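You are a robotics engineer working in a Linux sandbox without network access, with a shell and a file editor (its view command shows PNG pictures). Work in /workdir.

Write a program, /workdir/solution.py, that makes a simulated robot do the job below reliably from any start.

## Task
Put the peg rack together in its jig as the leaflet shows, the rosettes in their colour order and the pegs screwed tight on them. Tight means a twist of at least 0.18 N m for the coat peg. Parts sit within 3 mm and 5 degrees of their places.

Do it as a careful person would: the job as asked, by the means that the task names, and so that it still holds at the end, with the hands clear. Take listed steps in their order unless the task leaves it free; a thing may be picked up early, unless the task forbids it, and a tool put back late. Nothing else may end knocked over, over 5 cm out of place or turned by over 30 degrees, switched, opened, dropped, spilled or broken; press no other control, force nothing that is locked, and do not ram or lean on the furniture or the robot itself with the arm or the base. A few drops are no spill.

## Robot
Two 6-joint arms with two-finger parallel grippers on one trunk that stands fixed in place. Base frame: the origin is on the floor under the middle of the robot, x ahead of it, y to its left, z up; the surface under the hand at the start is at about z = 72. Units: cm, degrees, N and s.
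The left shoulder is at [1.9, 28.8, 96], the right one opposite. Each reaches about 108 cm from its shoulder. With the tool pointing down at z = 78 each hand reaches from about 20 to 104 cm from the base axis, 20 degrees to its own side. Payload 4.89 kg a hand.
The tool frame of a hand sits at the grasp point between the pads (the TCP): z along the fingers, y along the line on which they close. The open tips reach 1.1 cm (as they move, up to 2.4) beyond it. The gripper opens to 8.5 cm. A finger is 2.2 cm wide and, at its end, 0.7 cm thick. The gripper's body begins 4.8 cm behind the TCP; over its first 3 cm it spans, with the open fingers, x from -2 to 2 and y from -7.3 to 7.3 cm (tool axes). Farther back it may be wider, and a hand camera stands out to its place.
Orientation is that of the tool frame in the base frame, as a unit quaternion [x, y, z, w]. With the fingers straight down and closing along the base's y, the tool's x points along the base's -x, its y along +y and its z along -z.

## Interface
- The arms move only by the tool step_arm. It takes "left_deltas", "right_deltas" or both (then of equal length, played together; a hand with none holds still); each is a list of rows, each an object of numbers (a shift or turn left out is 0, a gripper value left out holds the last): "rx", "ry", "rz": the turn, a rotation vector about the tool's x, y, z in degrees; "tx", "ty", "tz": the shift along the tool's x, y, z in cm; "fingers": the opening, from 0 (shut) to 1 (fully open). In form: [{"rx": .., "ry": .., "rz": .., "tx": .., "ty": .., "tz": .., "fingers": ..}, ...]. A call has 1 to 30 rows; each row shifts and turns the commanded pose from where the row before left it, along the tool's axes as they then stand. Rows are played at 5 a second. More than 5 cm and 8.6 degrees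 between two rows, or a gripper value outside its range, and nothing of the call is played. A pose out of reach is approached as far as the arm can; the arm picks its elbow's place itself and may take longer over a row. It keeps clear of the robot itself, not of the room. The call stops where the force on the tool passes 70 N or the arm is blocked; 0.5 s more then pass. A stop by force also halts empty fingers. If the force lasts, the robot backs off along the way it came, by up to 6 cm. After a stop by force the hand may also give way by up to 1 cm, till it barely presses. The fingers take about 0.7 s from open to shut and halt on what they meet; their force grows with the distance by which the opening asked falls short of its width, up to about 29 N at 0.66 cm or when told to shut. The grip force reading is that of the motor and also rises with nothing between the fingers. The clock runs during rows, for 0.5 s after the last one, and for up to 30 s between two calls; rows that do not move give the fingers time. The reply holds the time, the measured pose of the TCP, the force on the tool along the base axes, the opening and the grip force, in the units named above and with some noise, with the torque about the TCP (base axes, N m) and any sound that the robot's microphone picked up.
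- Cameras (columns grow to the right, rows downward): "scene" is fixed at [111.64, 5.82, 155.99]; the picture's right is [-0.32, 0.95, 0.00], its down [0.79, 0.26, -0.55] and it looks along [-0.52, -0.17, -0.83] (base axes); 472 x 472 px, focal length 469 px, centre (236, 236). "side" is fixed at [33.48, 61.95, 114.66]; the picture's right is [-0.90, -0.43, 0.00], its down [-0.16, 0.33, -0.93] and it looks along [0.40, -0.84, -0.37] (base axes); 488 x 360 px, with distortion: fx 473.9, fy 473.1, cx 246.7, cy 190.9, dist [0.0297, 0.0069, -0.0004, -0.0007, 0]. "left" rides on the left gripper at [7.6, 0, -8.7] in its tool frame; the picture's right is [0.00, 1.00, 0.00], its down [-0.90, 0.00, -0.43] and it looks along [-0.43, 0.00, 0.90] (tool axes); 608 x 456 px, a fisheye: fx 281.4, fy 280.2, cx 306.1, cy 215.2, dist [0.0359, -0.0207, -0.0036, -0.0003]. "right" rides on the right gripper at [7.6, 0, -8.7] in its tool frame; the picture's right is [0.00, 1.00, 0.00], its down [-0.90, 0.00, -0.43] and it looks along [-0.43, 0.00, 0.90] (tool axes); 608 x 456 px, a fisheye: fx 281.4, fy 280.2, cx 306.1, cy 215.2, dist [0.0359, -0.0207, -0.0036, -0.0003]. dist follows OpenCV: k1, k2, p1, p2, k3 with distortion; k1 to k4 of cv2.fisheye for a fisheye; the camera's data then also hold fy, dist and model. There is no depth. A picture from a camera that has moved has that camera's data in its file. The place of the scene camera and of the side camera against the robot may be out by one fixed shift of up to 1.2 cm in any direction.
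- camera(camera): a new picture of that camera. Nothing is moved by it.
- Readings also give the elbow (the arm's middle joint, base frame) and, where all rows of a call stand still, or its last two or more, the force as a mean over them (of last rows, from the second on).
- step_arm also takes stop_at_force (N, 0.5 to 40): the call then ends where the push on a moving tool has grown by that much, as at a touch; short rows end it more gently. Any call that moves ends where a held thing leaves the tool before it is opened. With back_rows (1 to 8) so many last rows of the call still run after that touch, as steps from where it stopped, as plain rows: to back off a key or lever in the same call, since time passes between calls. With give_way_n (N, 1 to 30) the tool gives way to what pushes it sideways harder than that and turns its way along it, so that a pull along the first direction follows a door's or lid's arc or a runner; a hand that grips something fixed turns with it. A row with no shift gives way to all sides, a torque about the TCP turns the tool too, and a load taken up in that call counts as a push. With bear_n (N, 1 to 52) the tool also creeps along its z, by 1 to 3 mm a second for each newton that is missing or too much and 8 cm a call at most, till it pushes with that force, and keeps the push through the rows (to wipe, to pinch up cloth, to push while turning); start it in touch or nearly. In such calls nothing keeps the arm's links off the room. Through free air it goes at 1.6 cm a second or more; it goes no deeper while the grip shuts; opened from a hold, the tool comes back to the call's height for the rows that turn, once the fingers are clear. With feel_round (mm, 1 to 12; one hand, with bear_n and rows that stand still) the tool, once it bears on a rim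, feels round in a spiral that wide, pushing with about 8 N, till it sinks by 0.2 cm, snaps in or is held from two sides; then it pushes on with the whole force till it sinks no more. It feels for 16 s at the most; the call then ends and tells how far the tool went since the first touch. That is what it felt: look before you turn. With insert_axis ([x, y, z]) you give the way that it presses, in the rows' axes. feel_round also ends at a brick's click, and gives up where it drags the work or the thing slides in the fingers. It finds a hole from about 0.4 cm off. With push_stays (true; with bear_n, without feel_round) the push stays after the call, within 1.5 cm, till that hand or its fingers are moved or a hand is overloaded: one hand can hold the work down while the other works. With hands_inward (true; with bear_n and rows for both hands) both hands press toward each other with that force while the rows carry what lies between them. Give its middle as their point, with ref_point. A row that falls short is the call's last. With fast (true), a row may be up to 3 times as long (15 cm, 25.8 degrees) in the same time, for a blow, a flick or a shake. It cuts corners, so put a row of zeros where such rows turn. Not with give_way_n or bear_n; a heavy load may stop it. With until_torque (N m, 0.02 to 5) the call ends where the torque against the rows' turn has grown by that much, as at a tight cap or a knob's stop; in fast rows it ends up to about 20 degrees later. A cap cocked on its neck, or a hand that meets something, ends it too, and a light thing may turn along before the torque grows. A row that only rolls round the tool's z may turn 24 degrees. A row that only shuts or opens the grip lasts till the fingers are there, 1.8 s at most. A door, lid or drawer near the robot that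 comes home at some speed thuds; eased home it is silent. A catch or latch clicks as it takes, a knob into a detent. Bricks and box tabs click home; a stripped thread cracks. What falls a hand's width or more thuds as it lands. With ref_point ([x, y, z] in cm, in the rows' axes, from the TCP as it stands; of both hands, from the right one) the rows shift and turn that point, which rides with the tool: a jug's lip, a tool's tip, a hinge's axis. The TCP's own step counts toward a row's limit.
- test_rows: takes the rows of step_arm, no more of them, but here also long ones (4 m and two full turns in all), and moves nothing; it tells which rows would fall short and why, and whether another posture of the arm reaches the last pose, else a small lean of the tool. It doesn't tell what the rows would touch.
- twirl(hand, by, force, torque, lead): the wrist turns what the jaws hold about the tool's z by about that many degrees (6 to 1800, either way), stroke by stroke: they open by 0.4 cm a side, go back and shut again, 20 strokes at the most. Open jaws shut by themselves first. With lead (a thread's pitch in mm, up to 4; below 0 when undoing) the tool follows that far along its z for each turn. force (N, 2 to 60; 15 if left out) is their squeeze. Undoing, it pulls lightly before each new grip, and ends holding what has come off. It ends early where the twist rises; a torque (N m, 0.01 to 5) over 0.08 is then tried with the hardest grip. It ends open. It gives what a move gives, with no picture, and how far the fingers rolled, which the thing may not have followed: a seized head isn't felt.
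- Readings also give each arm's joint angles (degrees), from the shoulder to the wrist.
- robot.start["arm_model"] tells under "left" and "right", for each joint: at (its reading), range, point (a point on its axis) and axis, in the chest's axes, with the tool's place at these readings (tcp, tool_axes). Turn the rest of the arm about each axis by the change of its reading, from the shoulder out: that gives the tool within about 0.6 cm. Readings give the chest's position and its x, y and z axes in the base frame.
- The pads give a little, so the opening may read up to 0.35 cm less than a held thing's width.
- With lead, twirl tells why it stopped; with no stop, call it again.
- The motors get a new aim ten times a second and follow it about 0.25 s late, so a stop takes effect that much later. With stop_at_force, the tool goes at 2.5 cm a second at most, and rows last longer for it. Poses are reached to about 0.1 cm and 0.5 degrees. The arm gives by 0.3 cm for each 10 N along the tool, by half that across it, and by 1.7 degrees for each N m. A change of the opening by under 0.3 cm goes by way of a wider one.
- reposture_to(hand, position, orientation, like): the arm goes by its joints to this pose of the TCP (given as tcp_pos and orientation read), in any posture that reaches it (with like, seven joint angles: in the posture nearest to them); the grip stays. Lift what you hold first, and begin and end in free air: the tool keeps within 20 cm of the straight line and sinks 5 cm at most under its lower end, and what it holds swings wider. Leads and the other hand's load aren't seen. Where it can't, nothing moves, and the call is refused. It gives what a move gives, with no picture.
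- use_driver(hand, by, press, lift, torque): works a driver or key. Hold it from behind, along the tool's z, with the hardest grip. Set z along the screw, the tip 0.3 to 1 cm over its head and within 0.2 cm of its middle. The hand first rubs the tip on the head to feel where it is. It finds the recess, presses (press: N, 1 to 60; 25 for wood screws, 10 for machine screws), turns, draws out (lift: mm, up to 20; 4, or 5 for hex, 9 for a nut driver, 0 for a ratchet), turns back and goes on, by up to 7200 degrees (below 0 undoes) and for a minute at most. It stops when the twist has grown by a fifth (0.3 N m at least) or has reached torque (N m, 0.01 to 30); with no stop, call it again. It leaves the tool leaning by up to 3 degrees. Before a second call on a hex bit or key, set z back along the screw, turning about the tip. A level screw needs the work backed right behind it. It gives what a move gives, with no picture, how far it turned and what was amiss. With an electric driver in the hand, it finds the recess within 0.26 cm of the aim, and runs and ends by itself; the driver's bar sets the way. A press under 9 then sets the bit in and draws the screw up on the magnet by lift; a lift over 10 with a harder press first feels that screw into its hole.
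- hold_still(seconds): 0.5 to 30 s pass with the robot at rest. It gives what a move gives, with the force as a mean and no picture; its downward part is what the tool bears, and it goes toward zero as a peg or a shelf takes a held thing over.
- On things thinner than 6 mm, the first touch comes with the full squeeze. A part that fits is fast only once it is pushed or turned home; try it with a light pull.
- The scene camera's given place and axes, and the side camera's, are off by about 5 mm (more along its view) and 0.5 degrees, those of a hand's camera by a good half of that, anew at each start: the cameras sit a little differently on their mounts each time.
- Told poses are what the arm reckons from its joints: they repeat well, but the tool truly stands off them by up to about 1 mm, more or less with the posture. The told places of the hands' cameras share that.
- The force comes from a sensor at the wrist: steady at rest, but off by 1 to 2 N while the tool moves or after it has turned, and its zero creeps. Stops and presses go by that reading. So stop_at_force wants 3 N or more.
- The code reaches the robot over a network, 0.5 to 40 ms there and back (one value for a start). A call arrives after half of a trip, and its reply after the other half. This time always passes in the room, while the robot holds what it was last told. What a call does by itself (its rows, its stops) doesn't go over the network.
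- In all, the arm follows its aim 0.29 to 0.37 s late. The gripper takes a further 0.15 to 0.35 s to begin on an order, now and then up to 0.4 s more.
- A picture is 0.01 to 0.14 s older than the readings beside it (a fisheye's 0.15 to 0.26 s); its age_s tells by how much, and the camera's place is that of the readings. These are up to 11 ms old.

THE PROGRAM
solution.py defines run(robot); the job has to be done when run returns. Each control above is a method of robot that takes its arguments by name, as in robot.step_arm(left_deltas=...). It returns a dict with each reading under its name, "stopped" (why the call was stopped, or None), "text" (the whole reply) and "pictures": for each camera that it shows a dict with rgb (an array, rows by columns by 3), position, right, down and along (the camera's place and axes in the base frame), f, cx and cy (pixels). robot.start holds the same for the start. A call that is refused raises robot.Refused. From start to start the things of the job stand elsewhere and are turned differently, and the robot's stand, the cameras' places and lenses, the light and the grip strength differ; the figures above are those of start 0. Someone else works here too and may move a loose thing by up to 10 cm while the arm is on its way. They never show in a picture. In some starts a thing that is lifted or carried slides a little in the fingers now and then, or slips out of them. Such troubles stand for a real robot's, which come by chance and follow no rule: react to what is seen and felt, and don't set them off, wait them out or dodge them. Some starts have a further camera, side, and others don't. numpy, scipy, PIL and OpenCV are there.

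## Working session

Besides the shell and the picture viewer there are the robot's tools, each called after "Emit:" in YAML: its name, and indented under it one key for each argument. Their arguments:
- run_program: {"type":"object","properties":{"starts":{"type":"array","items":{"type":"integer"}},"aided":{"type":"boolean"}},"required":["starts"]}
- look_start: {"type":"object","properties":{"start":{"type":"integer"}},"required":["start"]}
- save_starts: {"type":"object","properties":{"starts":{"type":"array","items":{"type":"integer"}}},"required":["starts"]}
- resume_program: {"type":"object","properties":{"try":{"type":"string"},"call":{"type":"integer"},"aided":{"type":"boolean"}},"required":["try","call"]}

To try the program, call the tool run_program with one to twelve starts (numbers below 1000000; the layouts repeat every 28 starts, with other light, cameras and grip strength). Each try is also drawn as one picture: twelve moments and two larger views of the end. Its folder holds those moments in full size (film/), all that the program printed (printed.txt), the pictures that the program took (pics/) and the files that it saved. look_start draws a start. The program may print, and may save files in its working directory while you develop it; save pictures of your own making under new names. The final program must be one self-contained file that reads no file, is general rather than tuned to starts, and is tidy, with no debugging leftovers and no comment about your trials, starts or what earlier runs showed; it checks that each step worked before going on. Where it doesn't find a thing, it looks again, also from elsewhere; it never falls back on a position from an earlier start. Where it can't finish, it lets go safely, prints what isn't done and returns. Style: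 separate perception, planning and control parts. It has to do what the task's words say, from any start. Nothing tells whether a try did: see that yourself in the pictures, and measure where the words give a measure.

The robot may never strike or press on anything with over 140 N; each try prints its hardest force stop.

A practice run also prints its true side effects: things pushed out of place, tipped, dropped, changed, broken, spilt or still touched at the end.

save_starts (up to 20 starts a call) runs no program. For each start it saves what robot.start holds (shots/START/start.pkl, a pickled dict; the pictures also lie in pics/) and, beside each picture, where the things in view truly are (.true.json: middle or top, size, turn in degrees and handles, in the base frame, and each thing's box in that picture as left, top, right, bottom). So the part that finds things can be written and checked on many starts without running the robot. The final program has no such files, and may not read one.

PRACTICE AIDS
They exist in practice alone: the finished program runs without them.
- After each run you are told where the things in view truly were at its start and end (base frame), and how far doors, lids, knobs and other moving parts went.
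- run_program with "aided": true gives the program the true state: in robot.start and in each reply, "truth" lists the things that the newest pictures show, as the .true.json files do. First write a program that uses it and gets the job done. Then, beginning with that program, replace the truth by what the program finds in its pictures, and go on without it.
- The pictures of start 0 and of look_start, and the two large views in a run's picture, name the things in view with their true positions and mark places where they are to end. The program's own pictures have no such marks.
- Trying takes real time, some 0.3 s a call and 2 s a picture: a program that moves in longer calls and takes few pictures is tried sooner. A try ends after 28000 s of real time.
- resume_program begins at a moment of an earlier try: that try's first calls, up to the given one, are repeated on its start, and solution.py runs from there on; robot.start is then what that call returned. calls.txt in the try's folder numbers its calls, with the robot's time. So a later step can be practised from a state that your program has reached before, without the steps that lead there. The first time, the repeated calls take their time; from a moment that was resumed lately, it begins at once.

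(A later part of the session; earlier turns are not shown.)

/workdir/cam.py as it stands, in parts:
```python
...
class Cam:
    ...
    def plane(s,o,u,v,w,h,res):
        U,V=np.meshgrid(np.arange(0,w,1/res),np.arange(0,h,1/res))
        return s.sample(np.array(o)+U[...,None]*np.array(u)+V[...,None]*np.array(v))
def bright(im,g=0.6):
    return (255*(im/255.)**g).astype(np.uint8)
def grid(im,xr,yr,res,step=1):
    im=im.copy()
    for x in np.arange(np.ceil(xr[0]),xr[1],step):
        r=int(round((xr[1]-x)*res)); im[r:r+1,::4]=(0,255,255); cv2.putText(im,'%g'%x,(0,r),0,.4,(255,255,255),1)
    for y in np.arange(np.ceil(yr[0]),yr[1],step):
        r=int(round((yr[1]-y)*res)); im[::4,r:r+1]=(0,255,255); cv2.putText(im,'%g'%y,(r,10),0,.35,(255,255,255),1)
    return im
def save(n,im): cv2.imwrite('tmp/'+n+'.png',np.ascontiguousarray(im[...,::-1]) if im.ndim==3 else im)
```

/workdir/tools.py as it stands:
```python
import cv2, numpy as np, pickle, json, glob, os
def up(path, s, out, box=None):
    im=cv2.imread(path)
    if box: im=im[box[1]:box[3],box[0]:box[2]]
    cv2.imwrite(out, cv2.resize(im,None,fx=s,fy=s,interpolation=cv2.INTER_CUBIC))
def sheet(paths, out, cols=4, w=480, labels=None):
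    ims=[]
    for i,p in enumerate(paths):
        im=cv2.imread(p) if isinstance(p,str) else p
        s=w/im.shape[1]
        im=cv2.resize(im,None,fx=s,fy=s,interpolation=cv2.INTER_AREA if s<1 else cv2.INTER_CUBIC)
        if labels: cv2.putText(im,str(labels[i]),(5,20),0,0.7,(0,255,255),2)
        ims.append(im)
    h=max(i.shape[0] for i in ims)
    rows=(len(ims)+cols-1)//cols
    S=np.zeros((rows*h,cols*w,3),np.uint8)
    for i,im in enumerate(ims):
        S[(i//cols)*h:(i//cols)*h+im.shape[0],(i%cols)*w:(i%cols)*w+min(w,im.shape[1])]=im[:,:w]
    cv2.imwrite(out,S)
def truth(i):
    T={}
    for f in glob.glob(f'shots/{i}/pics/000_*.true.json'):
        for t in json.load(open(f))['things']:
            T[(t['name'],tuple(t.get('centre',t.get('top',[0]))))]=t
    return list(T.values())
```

Emit:
run_program:
  starts: [0,15,19,27]
  aided: true

```text
start 0: the program ran to its end; ended at 174 s after 43 calls; force stops 0; side effects: none; picture: runs/007_start0/film.png
truly, at the start (base frame, cm): red rosette middle [74.5, 19.0, 74.3], turned -90.0 degrees; yellow rosette middle [62.5, 19.0, 74.3], turned -90.0 degrees; green rosette middle [80.5, 19.0, 74.3], turned -90.0 degrees; blue rosette middle [68.5, 19.0, 74.3], turned -90.0 degrees; shelf bracket middle [61.5, 1.0, 76.5], turned -90.0 degrees; shelf bracket middle [61.5, -8.0, 76.5], turned -90.0 degrees; shelf bracket middle [61.5, -17.0, 76.5], turned -90.0 degrees; rack shelf middle [83.3, -8.0, 77.1], turned -90.0 degrees; coat peg middle [61.7, -39.5, 75.7], turned 100.0 degrees; coat peg middle [74.9, -36.6, 75.7], turned -34.0 degrees; coat peg middle [56.7, -31.6, 74.8], turned 90.0 degrees; coat peg middle [82.1, -33.5, 75.7], turned -86.0 degrees; rack back middle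 [73.5, -8.0, 74.7], turned -90.0 degrees; rack jig middle [71.5, -8.0, 73.3], turned -90.0 degrees
truly, at the end (base frame, cm): red rosette middle [74.5, 19.0, 74.3], turned -90.0 degrees; yellow rosette middle [62.5, 19.0, 74.3], turned -90.0 degrees; green rosette middle [80.5, 19.0, 74.3], turned -90.0 degrees; blue rosette middle [70.7, -21.5, 75.1], turned -90.0 degrees; shelf bracket middle [61.5, 1.0, 76.5], turned -90.0 degrees; shelf bracket middle [61.5, -8.0, 76.5], turned -90.0 degrees; shelf bracket middle [61.5, -17.0, 76.5], turned -90.0 degrees; rack shelf middle [83.3, -8.0, 77.1], turned -90.0 degrees; coat peg middle [61.7, -39.5, 75.7], turned 100.0 degrees; coat peg middle [70.6, -21.6, 78.3], turned -30.0 degrees; coat peg middle [56.7, -31.6, 74.8], turned 90.0 degrees; coat peg middle [82.1, -33.5, 75.7], turned -86.0 degrees; rack back middle [73.5, -8.1, 74.7], turned -90.0 degrees; rack jig middle [71.5, -8.0, 73.3], turned -90.0 degrees; rack leaflet middle [99.5, -3.4, 86.2], turned -89.0 degrees; polishing cloth middle [100.4, -38.9, 72.1], its own corners [[86.6, -43.0, 72.1], [87.0, -43.2, 72.3], [103.1, -25.3, 72.3], [103.0, -25.2, 72.1]], 52% lying open
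hot 4 [([61.7, -39.5, 75.7], 0, 100.0), ([70.7, -21.5, 78.7], 0, -34.0), ([56.7, -31.6, 74.8], 0, 90.0), ([82.1, -33.5, 75.7], 0, -86.0)]
STOP stopped in row 3 (right hand): it sank and bears again, or is held from two sides; the commanded pose is now the measured one
>>  clock: 46.4 | tcp_pos: [70.71, -21.62, 81.51] | orientation: [0.001, 1.0, 0.002, 0.008] | contact_force: [0.9, 0.8, -1.4] | mean force: [-1.23, -0.4, 7.14] | moment: [-0.06, -0.14, -0.01] | grip_width: 2.75 | gripper_force: 28.8 | the right tool went since the first touch: [-0.03, -0.05, -0.02] | stopped in row 3 (right hand): it sank and bears again, or is held from two sides; the commanded pose is now the measured one
shot 5 [([61.7, -39.5, 75.7], 0, 100.0), ([70.6, -21.6, 78.7], 0, -34.0), ([56.7, -31.6, 74.8], 0, 90.0), ([82.1, -33.5, 75.7], 0, -86.0)]
>> twirl clock: 77.2 | tcp_pos: [70.64, -21.61, 81.52] | orientation: [-0.001, 1.0, 0.002, 0.007] | contact_force: [-0.4, -0.1, -0.5] | mean force: [-0.15, -0.07, -0.48] | moment: [-0.01, -0.04, 0.01] | grip_width: 4.08 | gripper_force: 0.0 | fingers rolled: 360.0 | strokes: 4
shot 6 [([61.7, -39.5, 75.7], 0, 100.0), ([70.6, -21.6, 78.6], 0, -33.0), ([56.7, -31.6, 74.8], 0, 90.0), ([82.1, -33.5, 75.7], 0, -86.0)]
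>> twirl clock: 109.0 | tcp_pos: [70.67, -21.62, 81.43] | orientation: [-0.002, 1.0, 0.01, 0.006] | contact_force: [-0.5, 0.0, -0.7] | mean force: [-0.58, 0.21, -0.56] | moment: [-0.01, -0.09, 0.01] | grip_width: 4.08 | gripper_force: 0.0 | fingers rolled: 360.0 | strokes: 4
shot 7 [([61.7, -39.5, 75.7], 0, 100.0), ([70.6, -21.6, 78.5], 0, -32.0), ([56.7, -31.6, 74.8], 0, 90.0), ([82.1, -33.5, 75.7], 0, -86.0)]
>> twirl clock: 140.3 | tcp_pos: [70.76, -21.67, 81.38] | orientation: [0.0, 1.0, 0.017, 0.006] | contact_force: [-0.4, -0.3, -0.7] | mean force: [-0.58, -0.01, -0.54] | moment: [0.04, -0.07, -0.01] | grip_width: 4.08 | gripper_force: 0.0 | fingers rolled: 360.0 | strokes: 4
shot 8 [([61.7, -39.5, 75.7], 0, 100.0), ([70.6, -21.6, 78.4], 0, -32.0), ([56.7, -31.6, 74.8], 0, 90.0), ([82.1, -33.5, 75.7], 0, -86.0)]
>> twirl clock: 172.6 | tcp_pos: [70.71, -21.68, 81.34] | orientation: [-0.002, 1.0, 0.022, 0.004] | contact_force: [-0.6, -0.2, 0.2] | mean force: [-0.68, -0.3, -0.05] | moment: [-0.01, -0.08, -0.01] | grip_width: 4.13 | gripper_force: 0.1 | fingers rolled: 360.0 | strokes: 4
shot 9 [([61.7, -39.5, 75.7], 0, 100.0), ([70.6, -21.6, 78.3], 0, -30.0), ([56.7, -31.6, 74.8], 0, 90.0), ([82.1, -33.5, 75.7], 0, -86.0)]

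start 15: the program ran to its end; ended at 60 s after 44 calls; force stops 0; side effects: pr back is still touched; pr bracket0 is still touched; picture: runs/007_start15/film.png
truly, at the start (base frame, cm): red rosette middle [74.5, 24.0, 74.3], turned -90.0 degrees; yellow rosette middle [62.5, 24.0, 74.3], turned -90.0 degrees; green rosette middle [80.5, 24.0, 74.3], turned -90.0 degrees; blue rosette middle [68.5, 24.0, 74.3], turned -90.0 degrees; shelf bracket middle [61.5, 6.0, 76.5], turned -90.0 degrees; shelf bracket middle [61.5, -3.0, 76.5], turned -90.0 degrees; shelf bracket middle [61.5, -12.0, 76.5], turned -90.0 degrees; rack shelf middle [83.3, -3.0, 77.1], turned -90.0 degrees; coat peg middle [69.7, -30.8, 75.7], turned -156.0 degrees; coat peg middle [60.3, -24.3, 75.7], turned -8.0 degrees; coat peg middle [74.5, -30.0, 75.7], turned -90.0 degrees; coat peg middle [81.0, -34.5, 75.7], turned 146.0 degrees; sanding block middle [85.0, 36.5, 73.5], turned -2.0 degrees; small scrubbing brush middle [84.5, 44.3, 73.7], turned 2.0 degrees; sponge middle [84.5, 52.2, 73.6]; rack back middle [73.5, -3.0, 74.7], turned -90.0 degrees
truly, at the end (base frame, cm): red rosette middle [74.5, 24.0, 74.3], turned -90.0 degrees; yellow rosette middle [62.5, 24.0, 74.3], turned -90.0 degrees; green rosette middle [80.5, 24.0, 74.3], turned -90.0 degrees; blue rosette middle [68.5, 24.0, 74.3], turned -90.0 degrees; shelf bracket middle [74.6, 14.9, 76.9], turned 0.0 degrees; shelf bracket middle [61.5, -3.0, 76.5], turned -90.0 degrees; shelf bracket middle [61.5, -12.0, 76.5], turned -90.0 degrees; rack shelf middle [83.3, -3.0, 77.1], turned -90.0 degrees; coat peg middle [69.7, -30.8, 75.7], turned -156.0 degrees; coat peg middle [60.3,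 -24.3, 75.7], turned -8.0 degrees; coat peg middle [74.5, -30.0, 75.7], turned -90.0 degrees; coat peg middle [81.0, -34.5, 75.7], turned 146.0 degrees; rack back middle [73.4, -3.0, 74.7], turned -90.0 degrees; rack jig middle [71.5, -3.0, 73.3], turned -90.0 degrees; sanding block middle [85.0, 36.5, 73.5], turned -2.0 degrees; rack leaflet middle [99.5, 9.3, 86.2], turned -90.0 degrees
k: 39.3 | tcp_pos: [75.51, 15.04, 80.9] | orientation: [0.0, 1.0, -0.001, -0.001] | contact_force: [0.7, 0.4, -0.9] | moment: [-0.07, 0.11, -0.01] | grip_width: 0.92 | gripper_force: 32.7 | stopped in row 10 (left hand): the force on the tool changed by as much as was asked; the commanded pose now lies on the row's line, as far along as the tool got
shot 8 [([74.7, 15.0, 78.1], 0, 0.0), ([61.5, -3.0, 76.5], 0, -90.0), ([61.5, -12.0, 76.5], 0, -90.0)]
STOP stopped in row 3 (left hand): it sank and bears again, or is held from two sides; the commanded pose is now the measured one
>>  clock: 49.7 | tcp_pos: [75.29, 14.87, 79.68] | orientation: [0.003, 1.0, 0.014, 0.015] | contact_force: [0.3, -0.1, 0.7] | mean force: [0.53, 0.59, 6.73] | moment: [0.02, 0.01, 0.0] | grip_width: 0.92 | gripper_force: 32.7 | the left tool went since the first touch: [-0.21, -0.13, -0.03] | stopped in row 3 (left hand): it sank and bears again, or is held from two sides; the commanded pose is now the measured one
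shot 9 [([74.6, 14.9, 76.9], 1, 0.0), ([61.5, -3.0, 76.5], 0, -90.0), ([61.5, -12.0, 76.5], 0, -90.0)]
>>  clock: 53.1 | tcp_pos: [75.42, 14.89, 79.4] | orientation: [0.004, 1.0, 0.013, 0.018] | contact_force: [-3.1, 1.3, 22.8] | mean force: [-3.85, 1.38, 19.43] | moment: [-0.01, 0.17, 0.0] | grip_width: 0.92 | gripper_force: 33.4
shot 10 [([74.7, 14.9, 76.9], 1, 0.0), ([61.5, -3.0, 76.5], 0, -90.0), ([61.5, -12.0, 76.5], 0, -90.0)]
>>  clock: 56.4 | tcp_pos: [75.64, 14.93, 77.19] | orientation: [0.003, 1.0, 0.011, 0.019] | contact_force: [-4.6, 1.2, 33.7] | mean force: [-2.18, 1.03, 25.76] | moment: [-0.14, 0.28, 0.07] | grip_width: 0.88 | gripper_force: 32.8
shot 11 [([74.7, 14.9, 76.9], 1, 0.0), ([61.5, -3.0, 76.5], 0, -90.0), ([61.5, -12.0, 76.5], 0, -90.0)]
STOP stopped in row 2 (left hand): the force on the tool changed by as much as was asked; the commanded pose now lies on the row's line, as far along as the tool got
left go [75.29 14.87 80.18] err [ 0.3   0.05 -2.98] [-0.12 -0.23 -0.  ] f [2.9 1.3 1.2] t 58.5
>>  clock: 58.5 | tcp_pos: [75.59, 14.92, 77.2] | orientation: [0.003, 1.0, 0.013, 0.017] | contact_force: [2.9, 1.3, 1.2] | moment: [-0.12, -0.07, 0.0] | grip_width: 0.88 | gripper_force: 33.1 | stopped in row 2 (left hand): the force on the tool changed by as much as was asked; the commanded pose now lies on the row's line, as far along as the tool got
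shot 12 [([74.6, 14.9, 76.9], 1, 0.0), ([61.5, -3.0, 76.5], 0, -90.0), ([61.5, -12.0, 76.5], 0, -90.0)]

start 19: the program ran to its end; ended at 47 s after 39 calls; force stops 0; side effects: pr shelf is still touched; picture: runs/007_start19/film.png
truly, at the start (base frame, cm): red rosette middle [74.5, 34.0, 74.3], turned -90.0 degrees; yellow rosette middle [62.5, 34.0, 74.3], turned -90.0 degrees; green rosette middle [80.5, 34.0, 74.3], turned -90.0 degrees; blue rosette middle [68.5, 34.0, 74.3], turned -90.0 degrees; shelf bracket middle [61.5, 16.0, 76.5], turned -90.0 degrees; shelf bracket middle [61.5, 7.0, 76.5], turned -90.0 degrees; shelf bracket middle [61.5, -2.0, 76.5], turned -90.0 degrees; rack shelf middle [83.3, 7.0, 77.1], turned -90.0 degrees; coat peg middle [75.3, -24.7, 75.7], turned 35.0 degrees; coat peg middle [64.2, -23.8, 75.7], turned -91.0 degrees; coat peg middle [63.1, -17.0, 75.7], turned 23.0 degrees; coat peg middle [84.2, -20.6, 75.7], turned -172.0 degrees; sanding block middle [85.0, 46.5, 73.5], turned -2.0 degrees; rack back middle [73.5, 7.0, 74.7], turned -90.0 degrees; rack jig middle [71.5, 7.0, 73.3], turned -90.0 degrees; small scrubbing brush middle [84.5, 54.3, 73.7], turned 2.0 degrees
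truly, at the end (base frame, cm): red rosette middle [74.5, 34.0, 74.3], turned -90.0 degrees; yellow rosette middle [62.5, 34.0, 74.3], turned -90.0 degrees; green rosette middle [80.5, 34.0, 74.3], turned -90.0 degrees; blue rosette middle [68.5, 34.0, 74.3], turned -90.0 degrees; shelf bracket middle [61.5, 16.0, 76.5], turned -90.0 degrees; shelf bracket middle [61.5, 7.0, 76.5], turned -90.0 degrees; shelf bracket middle [61.5, -2.0, 76.5], turned -90.0 degrees; rack shelf middle [77.7, 7.0, 77.5], turned -90.0 degrees; coat peg middle [75.3, -24.7, 75.7], turned 35.0 degrees; coat peg middle [64.2, -23.8, 75.7], turned -91.0 degrees; coat peg middle [63.1, -17.0, 75.7], turned 23.0 degrees; coat peg middle [84.2, -20.6, 75.7], turned -172.0 degrees; rack back middle [73.5, 6.9, 74.7], turned -90.0 degrees; rack jig middle [71.5, 7.0, 73.3], turned -90.0 degrees; rack leaflet middle [95.9, 14.9, 86.2], turned -89.0 degrees; polishing cloth middle [100.4, -23.9, 72.1], its own corners [[86.6, -28.0, 72.1], [87.0, -28.2, 72.3], [103.2, -10.3, 72.3], [103.0, -10.2, 72.1]], 52% lying open
t 6 [([77.7, 7.0, 79.4], 0, -90.0)]
shot 7 
STOP stopped in row 9 (left hand): the force on the tool changed by as much as was asked; the commanded pose now lies on the row's line, as far along as the tool got
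left go [77.7  7.  80. ] err [-0.04  0.    2.1 ] [ 0.    0.   -0.16] f [-0.2 -0.1 -1.7] t 28.0
>>  clock: 28.0 | tcp_pos: [77.66, 7.0, 82.1] | orientation: [0.708, 0.706, 0.0, 0.0] | contact_force: [-0.2, -0.1, -1.7] | moment: [0.05, -0.03, 0.01] | grip_width: 0.88 | gripper_force: 40.6 | stopped in row 9 (left hand): the force on the tool changed by as much as was asked; the commanded pose now lies on the row's line, as far along as the tool got
shot 8 [([77.7, 7.0, 78.7], 0, -90.0)]
STOP stopped in row 3 (left hand): it sank and bears again, or is held from two sides; the commanded pose is now the measured one
>>  clock: 37.4 | tcp_pos: [77.62, 6.88, 80.85] | orientation: [0.708, 0.706, 0.003, -0.002] | contact_force: [-0.2, 0.0, -0.1] | mean force: [-1.45, 1.02, 5.48] | moment: [-0.03, 0.01, 0.03] | grip_width: 0.88 | gripper_force: 40.7 | the left tool went since the first touch: [-0.06, -0.13, -0.02] | stopped in row 3 (left hand): it sank and bears again, or is held from two sides; the commanded pose is now the measured one
shot 9 [([77.6, 6.9, 77.5], 0, -90.0)]
>>  clock: 40.6 | tcp_pos: [77.65, 6.88, 80.84] | orientation: [0.709, 0.705, 0.003, -0.002] | contact_force: [-6.6, 2.8, 24.6] | mean force: [-5.1, 2.47, 19.87] | moment: [0.09, 0.3, 0.0] | grip_width: 0.88 | gripper_force: 40.6
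shot 10 [([77.7, 6.9, 77.5], 0, -90.0)]
>>  clock: 43.8 | tcp_pos: [77.65, 6.85, 80.19] | orientation: [0.709, 0.705, 0.002, 0.0] | contact_force: [-7.6, 1.7, 34.2] | mean force: [-7.99, 2.53, 33.51] | moment: [0.0, 0.34, 0.03] | grip_width: 0.88 | gripper_force: 40.5
shot 11 [([77.7, 6.9, 77.5], 0, -90.0)]
STOP stopped in row 2 (left hand): the force on the tool changed by as much as was asked; the commanded pose now lies on the row's line, as far along as the tool got
left go [77.62  6.88 81.35] err [ 0.04 -0.01 -1.16] [-0.24  0.08  0.  ] f [ 0.1  0.2 -1.2] t 46.5
>>  clock: 46.5 | tcp_pos: [77.66, 6.87, 80.19] | orientation: [0.708, 0.706, 0.001, -0.001] | contact_force: [0.1, 0.2, -1.2] | moment: [-0.03, 0.02, -0.01] | grip_width: 0.88 | gripper_force: 40.8 | stopped in row 2 (left hand): the force on the tool changed by as much as was asked; the commanded pose now lies on the row's line, as far along as the tool got
shot 12 [([77.7, 7.0, 77.5], 0, -90.0)]

start 27: the program ran to its end; ended at 36 s after 33 calls; force stops 0; side effects: none; picture: runs/007_start27/film.png
truly, at the start (base frame, cm): red rosette middle [74.5, 29.0, 74.3], turned -90.0 degrees; yellow rosette middle [62.5, 29.0, 74.3], turned -90.0 degrees; green rosette middle [80.5, 29.0, 74.3], turned -90.0 degrees; blue rosette middle [68.5, 29.0, 74.3], turned -90.0 degrees; shelf bracket middle [61.5, 11.0, 76.5], turned -90.0 degrees; shelf bracket middle [61.5, 2.0, 76.5], turned -90.0 degrees; shelf bracket middle [61.5, -7.0, 76.5], turned -90.0 degrees; rack shelf middle [83.3, 2.0, 77.1], turned -90.0 degrees; coat peg middle [66.6, -32.8, 73.2], turned 14.0 degrees; coat peg middle [67.9, -22.8, 75.7], turned 8.0 degrees; coat peg middle [63.0, -19.9, 75.7],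 turned -2.0 degrees; coat peg middle [82.0, -29.5, 75.7], turned 168.0 degrees; rack back middle [73.5, 2.0, 74.7], turned -90.0 degrees; rack jig middle [71.5, 2.0, 73.3], turned -90.0 degrees
truly, at the end (base frame, cm): red rosette middle [74.5, 29.0, 74.3], turned -90.0 degrees; yellow rosette middle [62.5, 29.0, 74.3], turned -90.0 degrees; green rosette middle [80.5, 29.0, 74.3], turned -90.0 degrees; blue rosette middle [68.5, 29.0, 74.3], turned -90.0 degrees; shelf bracket middle [61.5, 11.0, 76.5], turned -90.0 degrees; shelf bracket middle [61.5, 2.0, 76.5], turned -90.0 degrees; shelf bracket middle [61.5, -7.0, 76.5], turned -90.0 degrees; rack shelf middle [83.3, 2.0, 77.1], turned -90.0 degrees; coat peg middle [66.6, -41.9, 74.8], turned 62.0 degrees; coat peg middle [67.9, -22.8, 75.7], turned 8.0 degrees; coat peg middle [63.0, -19.9, 75.7], turned -2.0 degrees; coat peg middle [82.0, -29.5, 75.7], turned 168.0 degrees; tin of wax middle [85.5, -48.0, 74.0], turned -90.0 degrees; waxing sponge middle [85.0, -59.0, 73.5]; comb middle [93.5, -59.0, 72.2], turned -85.0 degrees; lid middle [84.5, -69.0, 76.8], turned -90.0 degrees
truly, parts that move: spray cleaner trigger turns from 0 (shut) to 20 (open) degrees: -0 at the start, -0 to -0 on the way, -0 at the end
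6 -35.8  74.6] err [0.02  0.002 0.008] [-0.03  0.04  0.11] f [-0.2 -0.4 -0.2] t 16.7
>>  clock: 16.7 | tcp_pos: [66.62, -35.8, 74.61] | orientation: [0.654, -0.653, -0.271, -0.27] | contact_force: [-0.2, -0.4, -0.2] | moment: [0.05, -0.03, -0.02] | grip_width: 5.12 | gripper_force: 0.1
shot 3 
>>  clock: 19.2 | tcp_pos: [66.62, -35.81, 74.6] | orientation: [0.654, -0.653, -0.271, -0.27] | contact_force: [-0.1, -0.1, -0.6] | mean force: [-0.09, -0.26, -0.4] | moment: [0.05, -0.04, -0.03] | grip_width: 2.76 | gripper_force: 33.8
shot 4 [([66.6, -32.8, 73.2], 83, 13.0), ([67.9, -22.8, 75.7], 0, 8.0), ([63.0, -19.9, 75.7], 0, -2.0), ([82.0, -29.5, 75.7], 0, 168.0)]
right go [ 66.6 -36.8  84.6] err [ 0.02  -0.038 -0.022] [-0.03  0.04  0.11] f [-0.3 -0.2 -1. ] t 21.8
shot 5 [([66.6, -33.8, 83.1], 83, 13.0), ([67.9, -22.8, 75.7], 0, 8.0), ([63.0, -19.9, 75.7], 0, -2.0), ([82.0, -29.5, 75.7], 0, 168.0)]
right go [ 66.6  -40.95  85.94] err [ 0.03   0.043 -0.03 ] [ 0.05 -0.05 -0.15] f [-3.  -4.6 -2.6] t 25.8
>>  clock: 25.8 | tcp_pos: [66.63, -40.91, 85.91] | orientation: [-0.668, 0.67, -0.23, -0.23] | contact_force: [-3.0, -4.6, -2.6] | moment: [0.33, -0.24, 0.15] | grip_width: 2.76 | gripper_force: 32.8
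shot 6 [([66.6, -41.9, 82.7], 0, 62.0), ([67.9, -22.8, 75.7], 0, 8.0), ([63.0, -19.9, 75.7], 0, -2.0), ([82.0, -29.5, 75.7], 0, 168.0)]
[2.4, 32.1, 0.0, 100.8, 130.8, 128.0, -86.7]
right go [ 66.6  -40.95  78.94] err [0.03  0.033 0.01 ] [-0.13 -0.03 -0.08] f [-2.7 -4.4 -2.8] t 28.1
STOP stopped in row 12 (right hand): the force on the tool changed by as much as was asked; the commanded pose now lies on the row's line, as far along as the tool got
right go [ 66.6  -40.95  76.94] err [0.03  0.043 1.07 ] [-0.13 -0.03 -0.08] f [0.3 0.3 0.2] t 31.1
>>  clock: 31.1 | tcp_pos: [66.63, -40.91, 78.01] | orientation: [-0.668, 0.669, -0.231, -0.231] | contact_force: [0.3, 0.3, 0.2] | moment: [-0.03, 0.01, -0.02] | grip_width: 2.76 | gripper_force: 34.0 | stopped in row 12 (right hand): the force on the tool changed by as much as was asked; the commanded pose now lies on the row's line, as far along as the tool got
shot 7 [([66.6, -41.9, 74.8], 0, 62.0), ([67.9, -22.8, 75.7], 0, 8.0), ([63.0, -19.9, 75.7], 0, -2.0), ([82.0, -29.5, 75.7], 0, 168.0)]
right go [ 66.63 -37.83  81.95] err [-0.08  -0.038  0.02 ] [0. 0. 0.] f [ 0.3  0.1 -0.9] t 34.6
shot 8 [([66.6, -41.9, 74.8], 0, 62.0), ([67.9, -22.8, 75.7], 0, 8.0), ([63.0, -19.9, 75.7], 0, -2.0), ([82.0, -29.5, 75.7], 0, 168.0)]
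```

```bash
cd /workdir
python3 -c "
from tools import *; from cam import *
def g(s,i):
    S=pickle.load(open(f'runs/007_start{s}/shots.pkl','rb')); return np.ascontiguousarray(bright(S[i]['rgb'],.7)[::-1,::-1,::-1])
L=[(0,1),(0,2),(0,5),(15,0),(15,3),(15,4),(15,5),(15,7),(15,9)]
sheet([g(*l) for l in L],'tmp/a.png',3,608,L)
L=[(19,0),(19,3),(19,5),(19,6),(19,9),(19,11),(27,1),(27,4),(27,7)]
sheet([g(*l) for l in L],'tmp/b.png',3,608,L)
"
```

```text
(no output)
```

View /workdir/tmp/a.png

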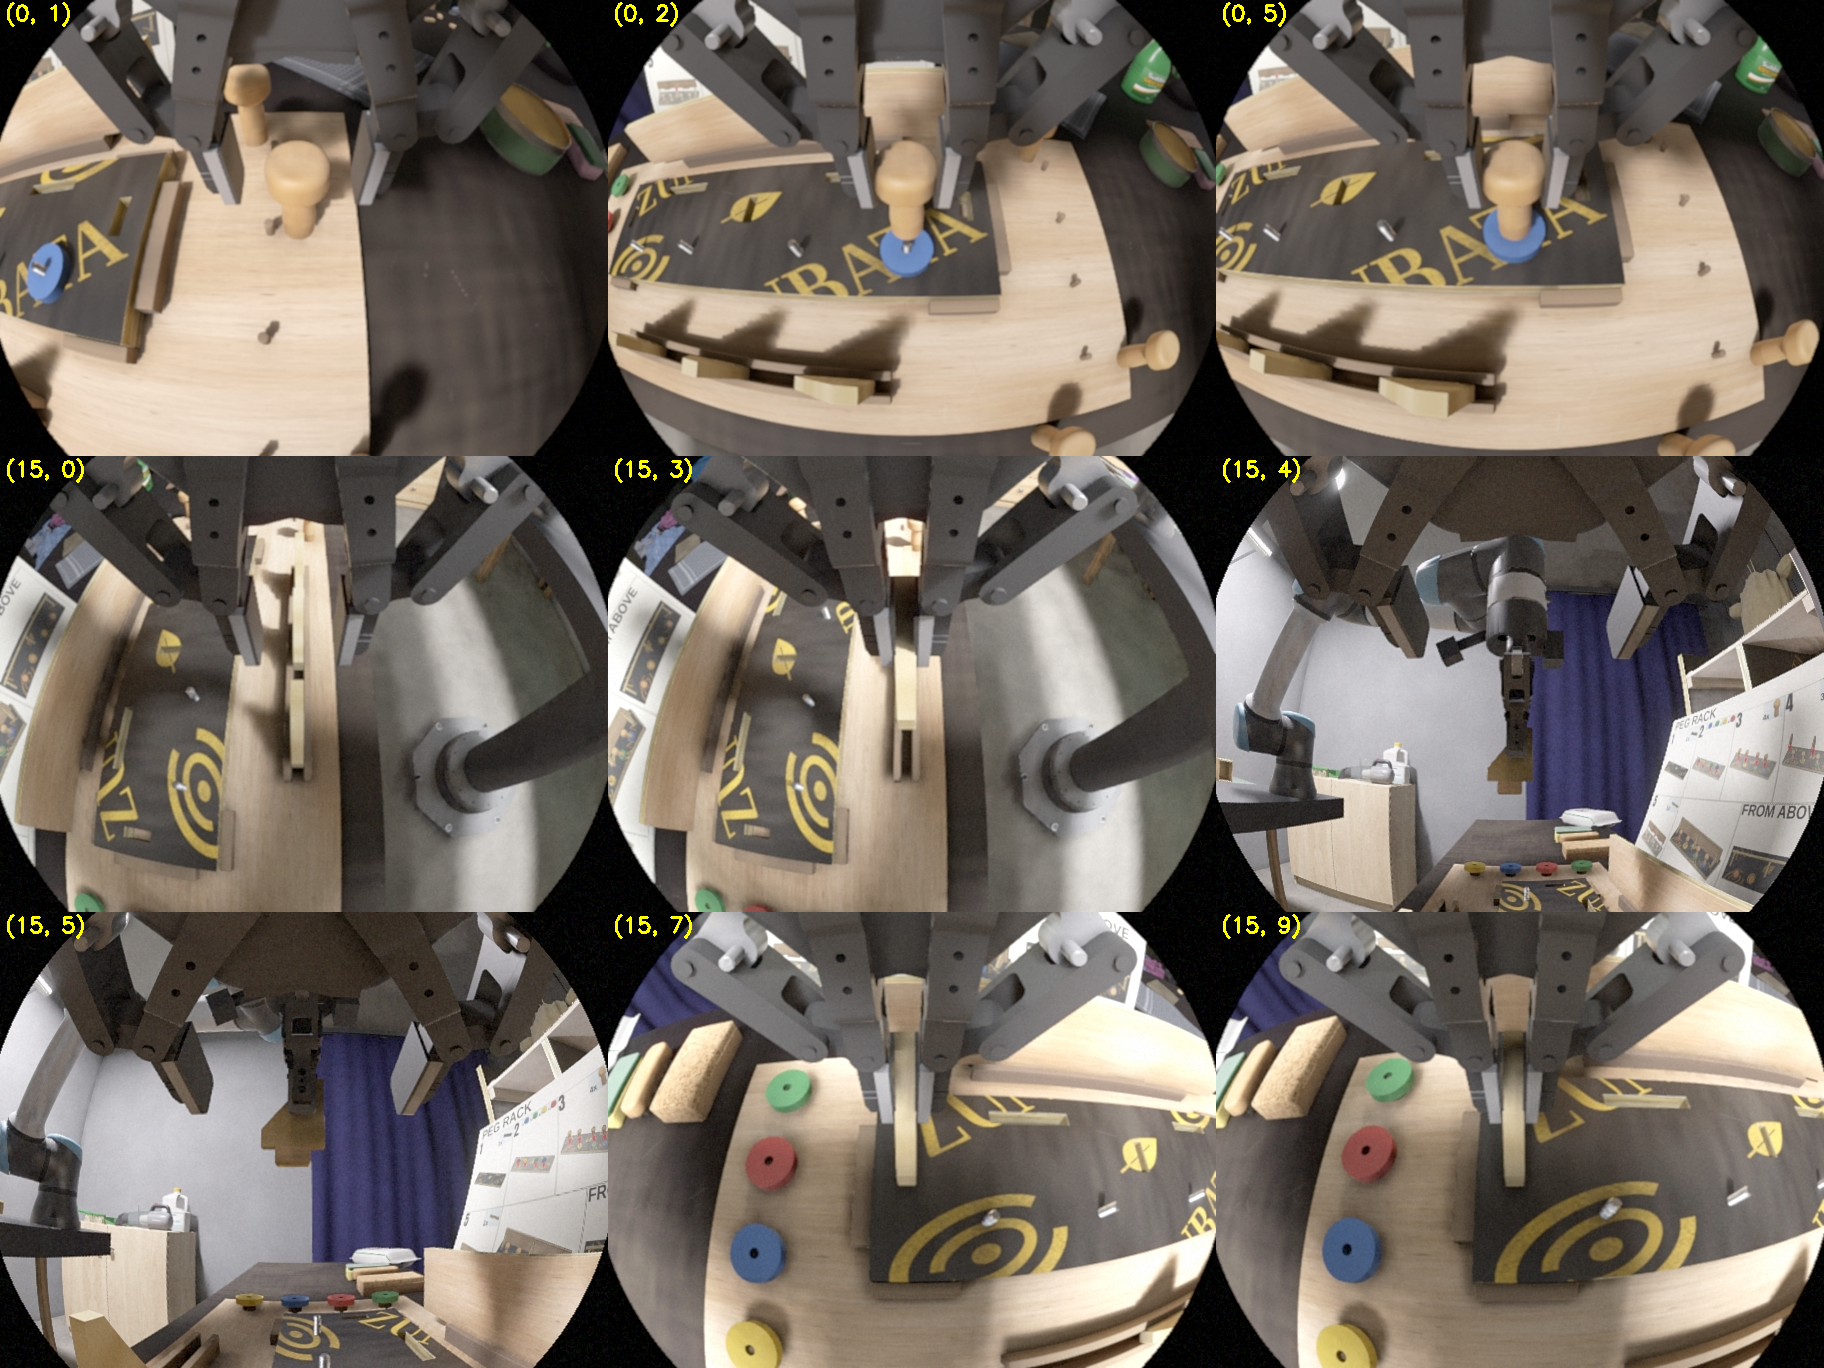

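View /workdir/tmp/b.png

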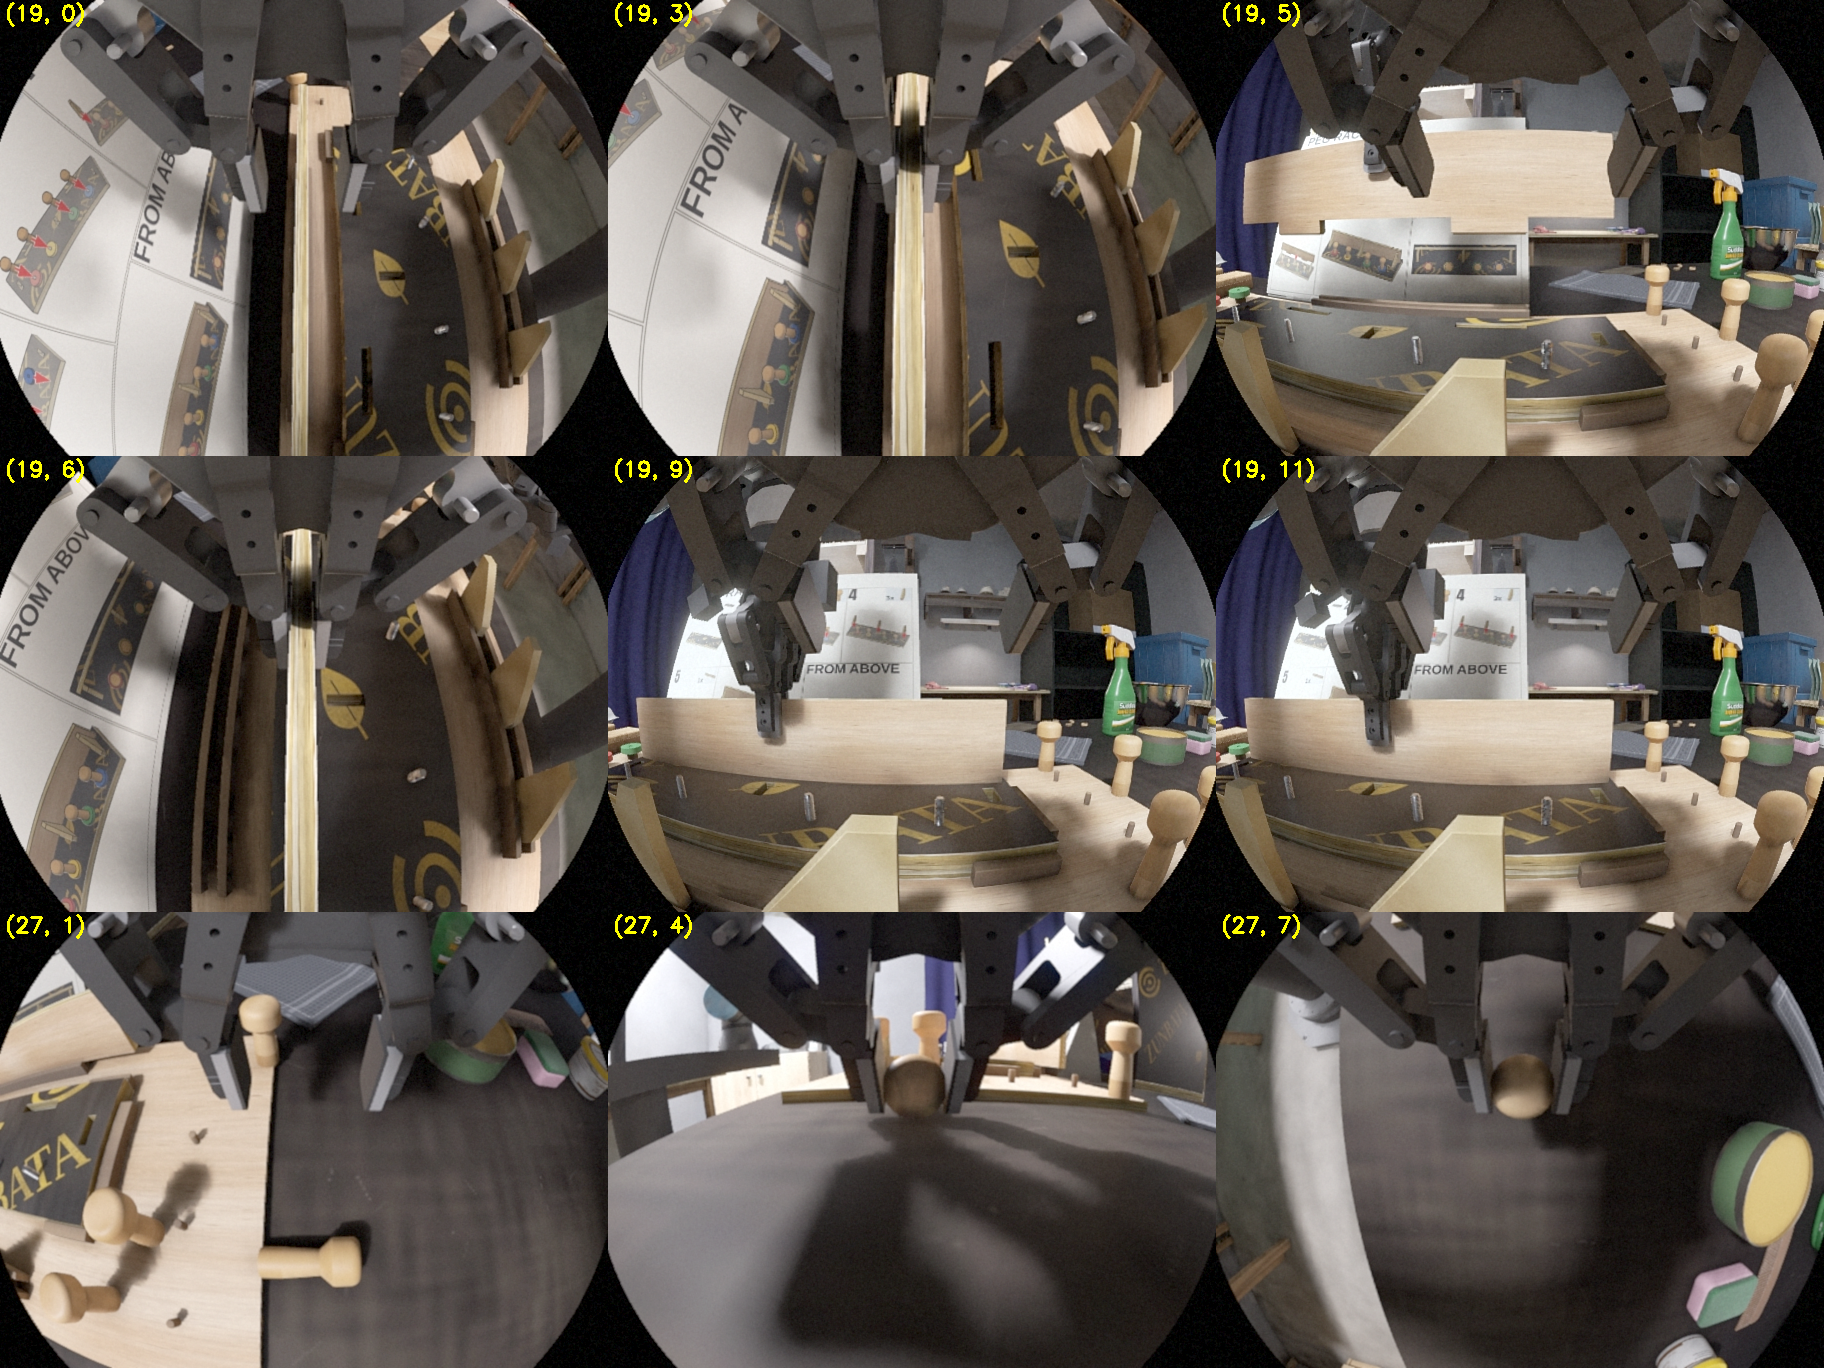

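```bash
cd /workdir && python3 -c "
from tools import *; from cam import *
def g(s,i): return Cam(pickle.load(open(f'runs/007_start{s}/shots.pkl','rb'))[i])
def pl(c,o,u,v,ur,vr,res,step=1):
    # u to the left, v up
    o=np.array(o,float);u=np.array(u,float);v=np.array(v,float)
    im=c.plane(o+u*ur[1]+v*vr[1],-u,-v,ur[1]-ur[0],vr[1]-vr[0],res)
    return grid(bright(im,.55),vr,ur,res,step)
a=pl(g(15,4),[69.5,7,95],[-1,0,0],[0,0,1],(-10,12),(-10,22),28,2)
b=pl(g(15,5),[69.5,6.55,95],[-1,0,0],[0,0,1],(-3,4),(-8,3),80)
c=pl(g(27,1),[66.6,-32.8,73.2],[1,0,0],[0,-.9925,.122],(-3,3),(-4,4),110)
H=900
pad=lambda i:np.pad(i,((0,H-i.shape[0]),(0,0),(0,0)))
save('a',np.hstack([pad(a),pad(b),pad(c)]))
d=pl(g(19,5),[77.25,7,86.6],[0,1,0],[0,0,1],(-21,21),(-6,6),42)
S=pickle.load(open('runs/004_start0/shots.pkl','rb'))
e=pl(Cam(S[14]),[61.05,1,72.9],[0,1,0],[0,0,1],(-14,7),(-1,9),60)
f=pl(g(19,5),[63.1,-17,72.9],[.8,.6,0],[0,0,1],(-3,3),(-1,7.5),70)
H=601
save('b',np.vstack([d[:,:1680],np.hstack([pad(e),pad(f)])[:,:1680]]))
"
```

```text
(no output)
```

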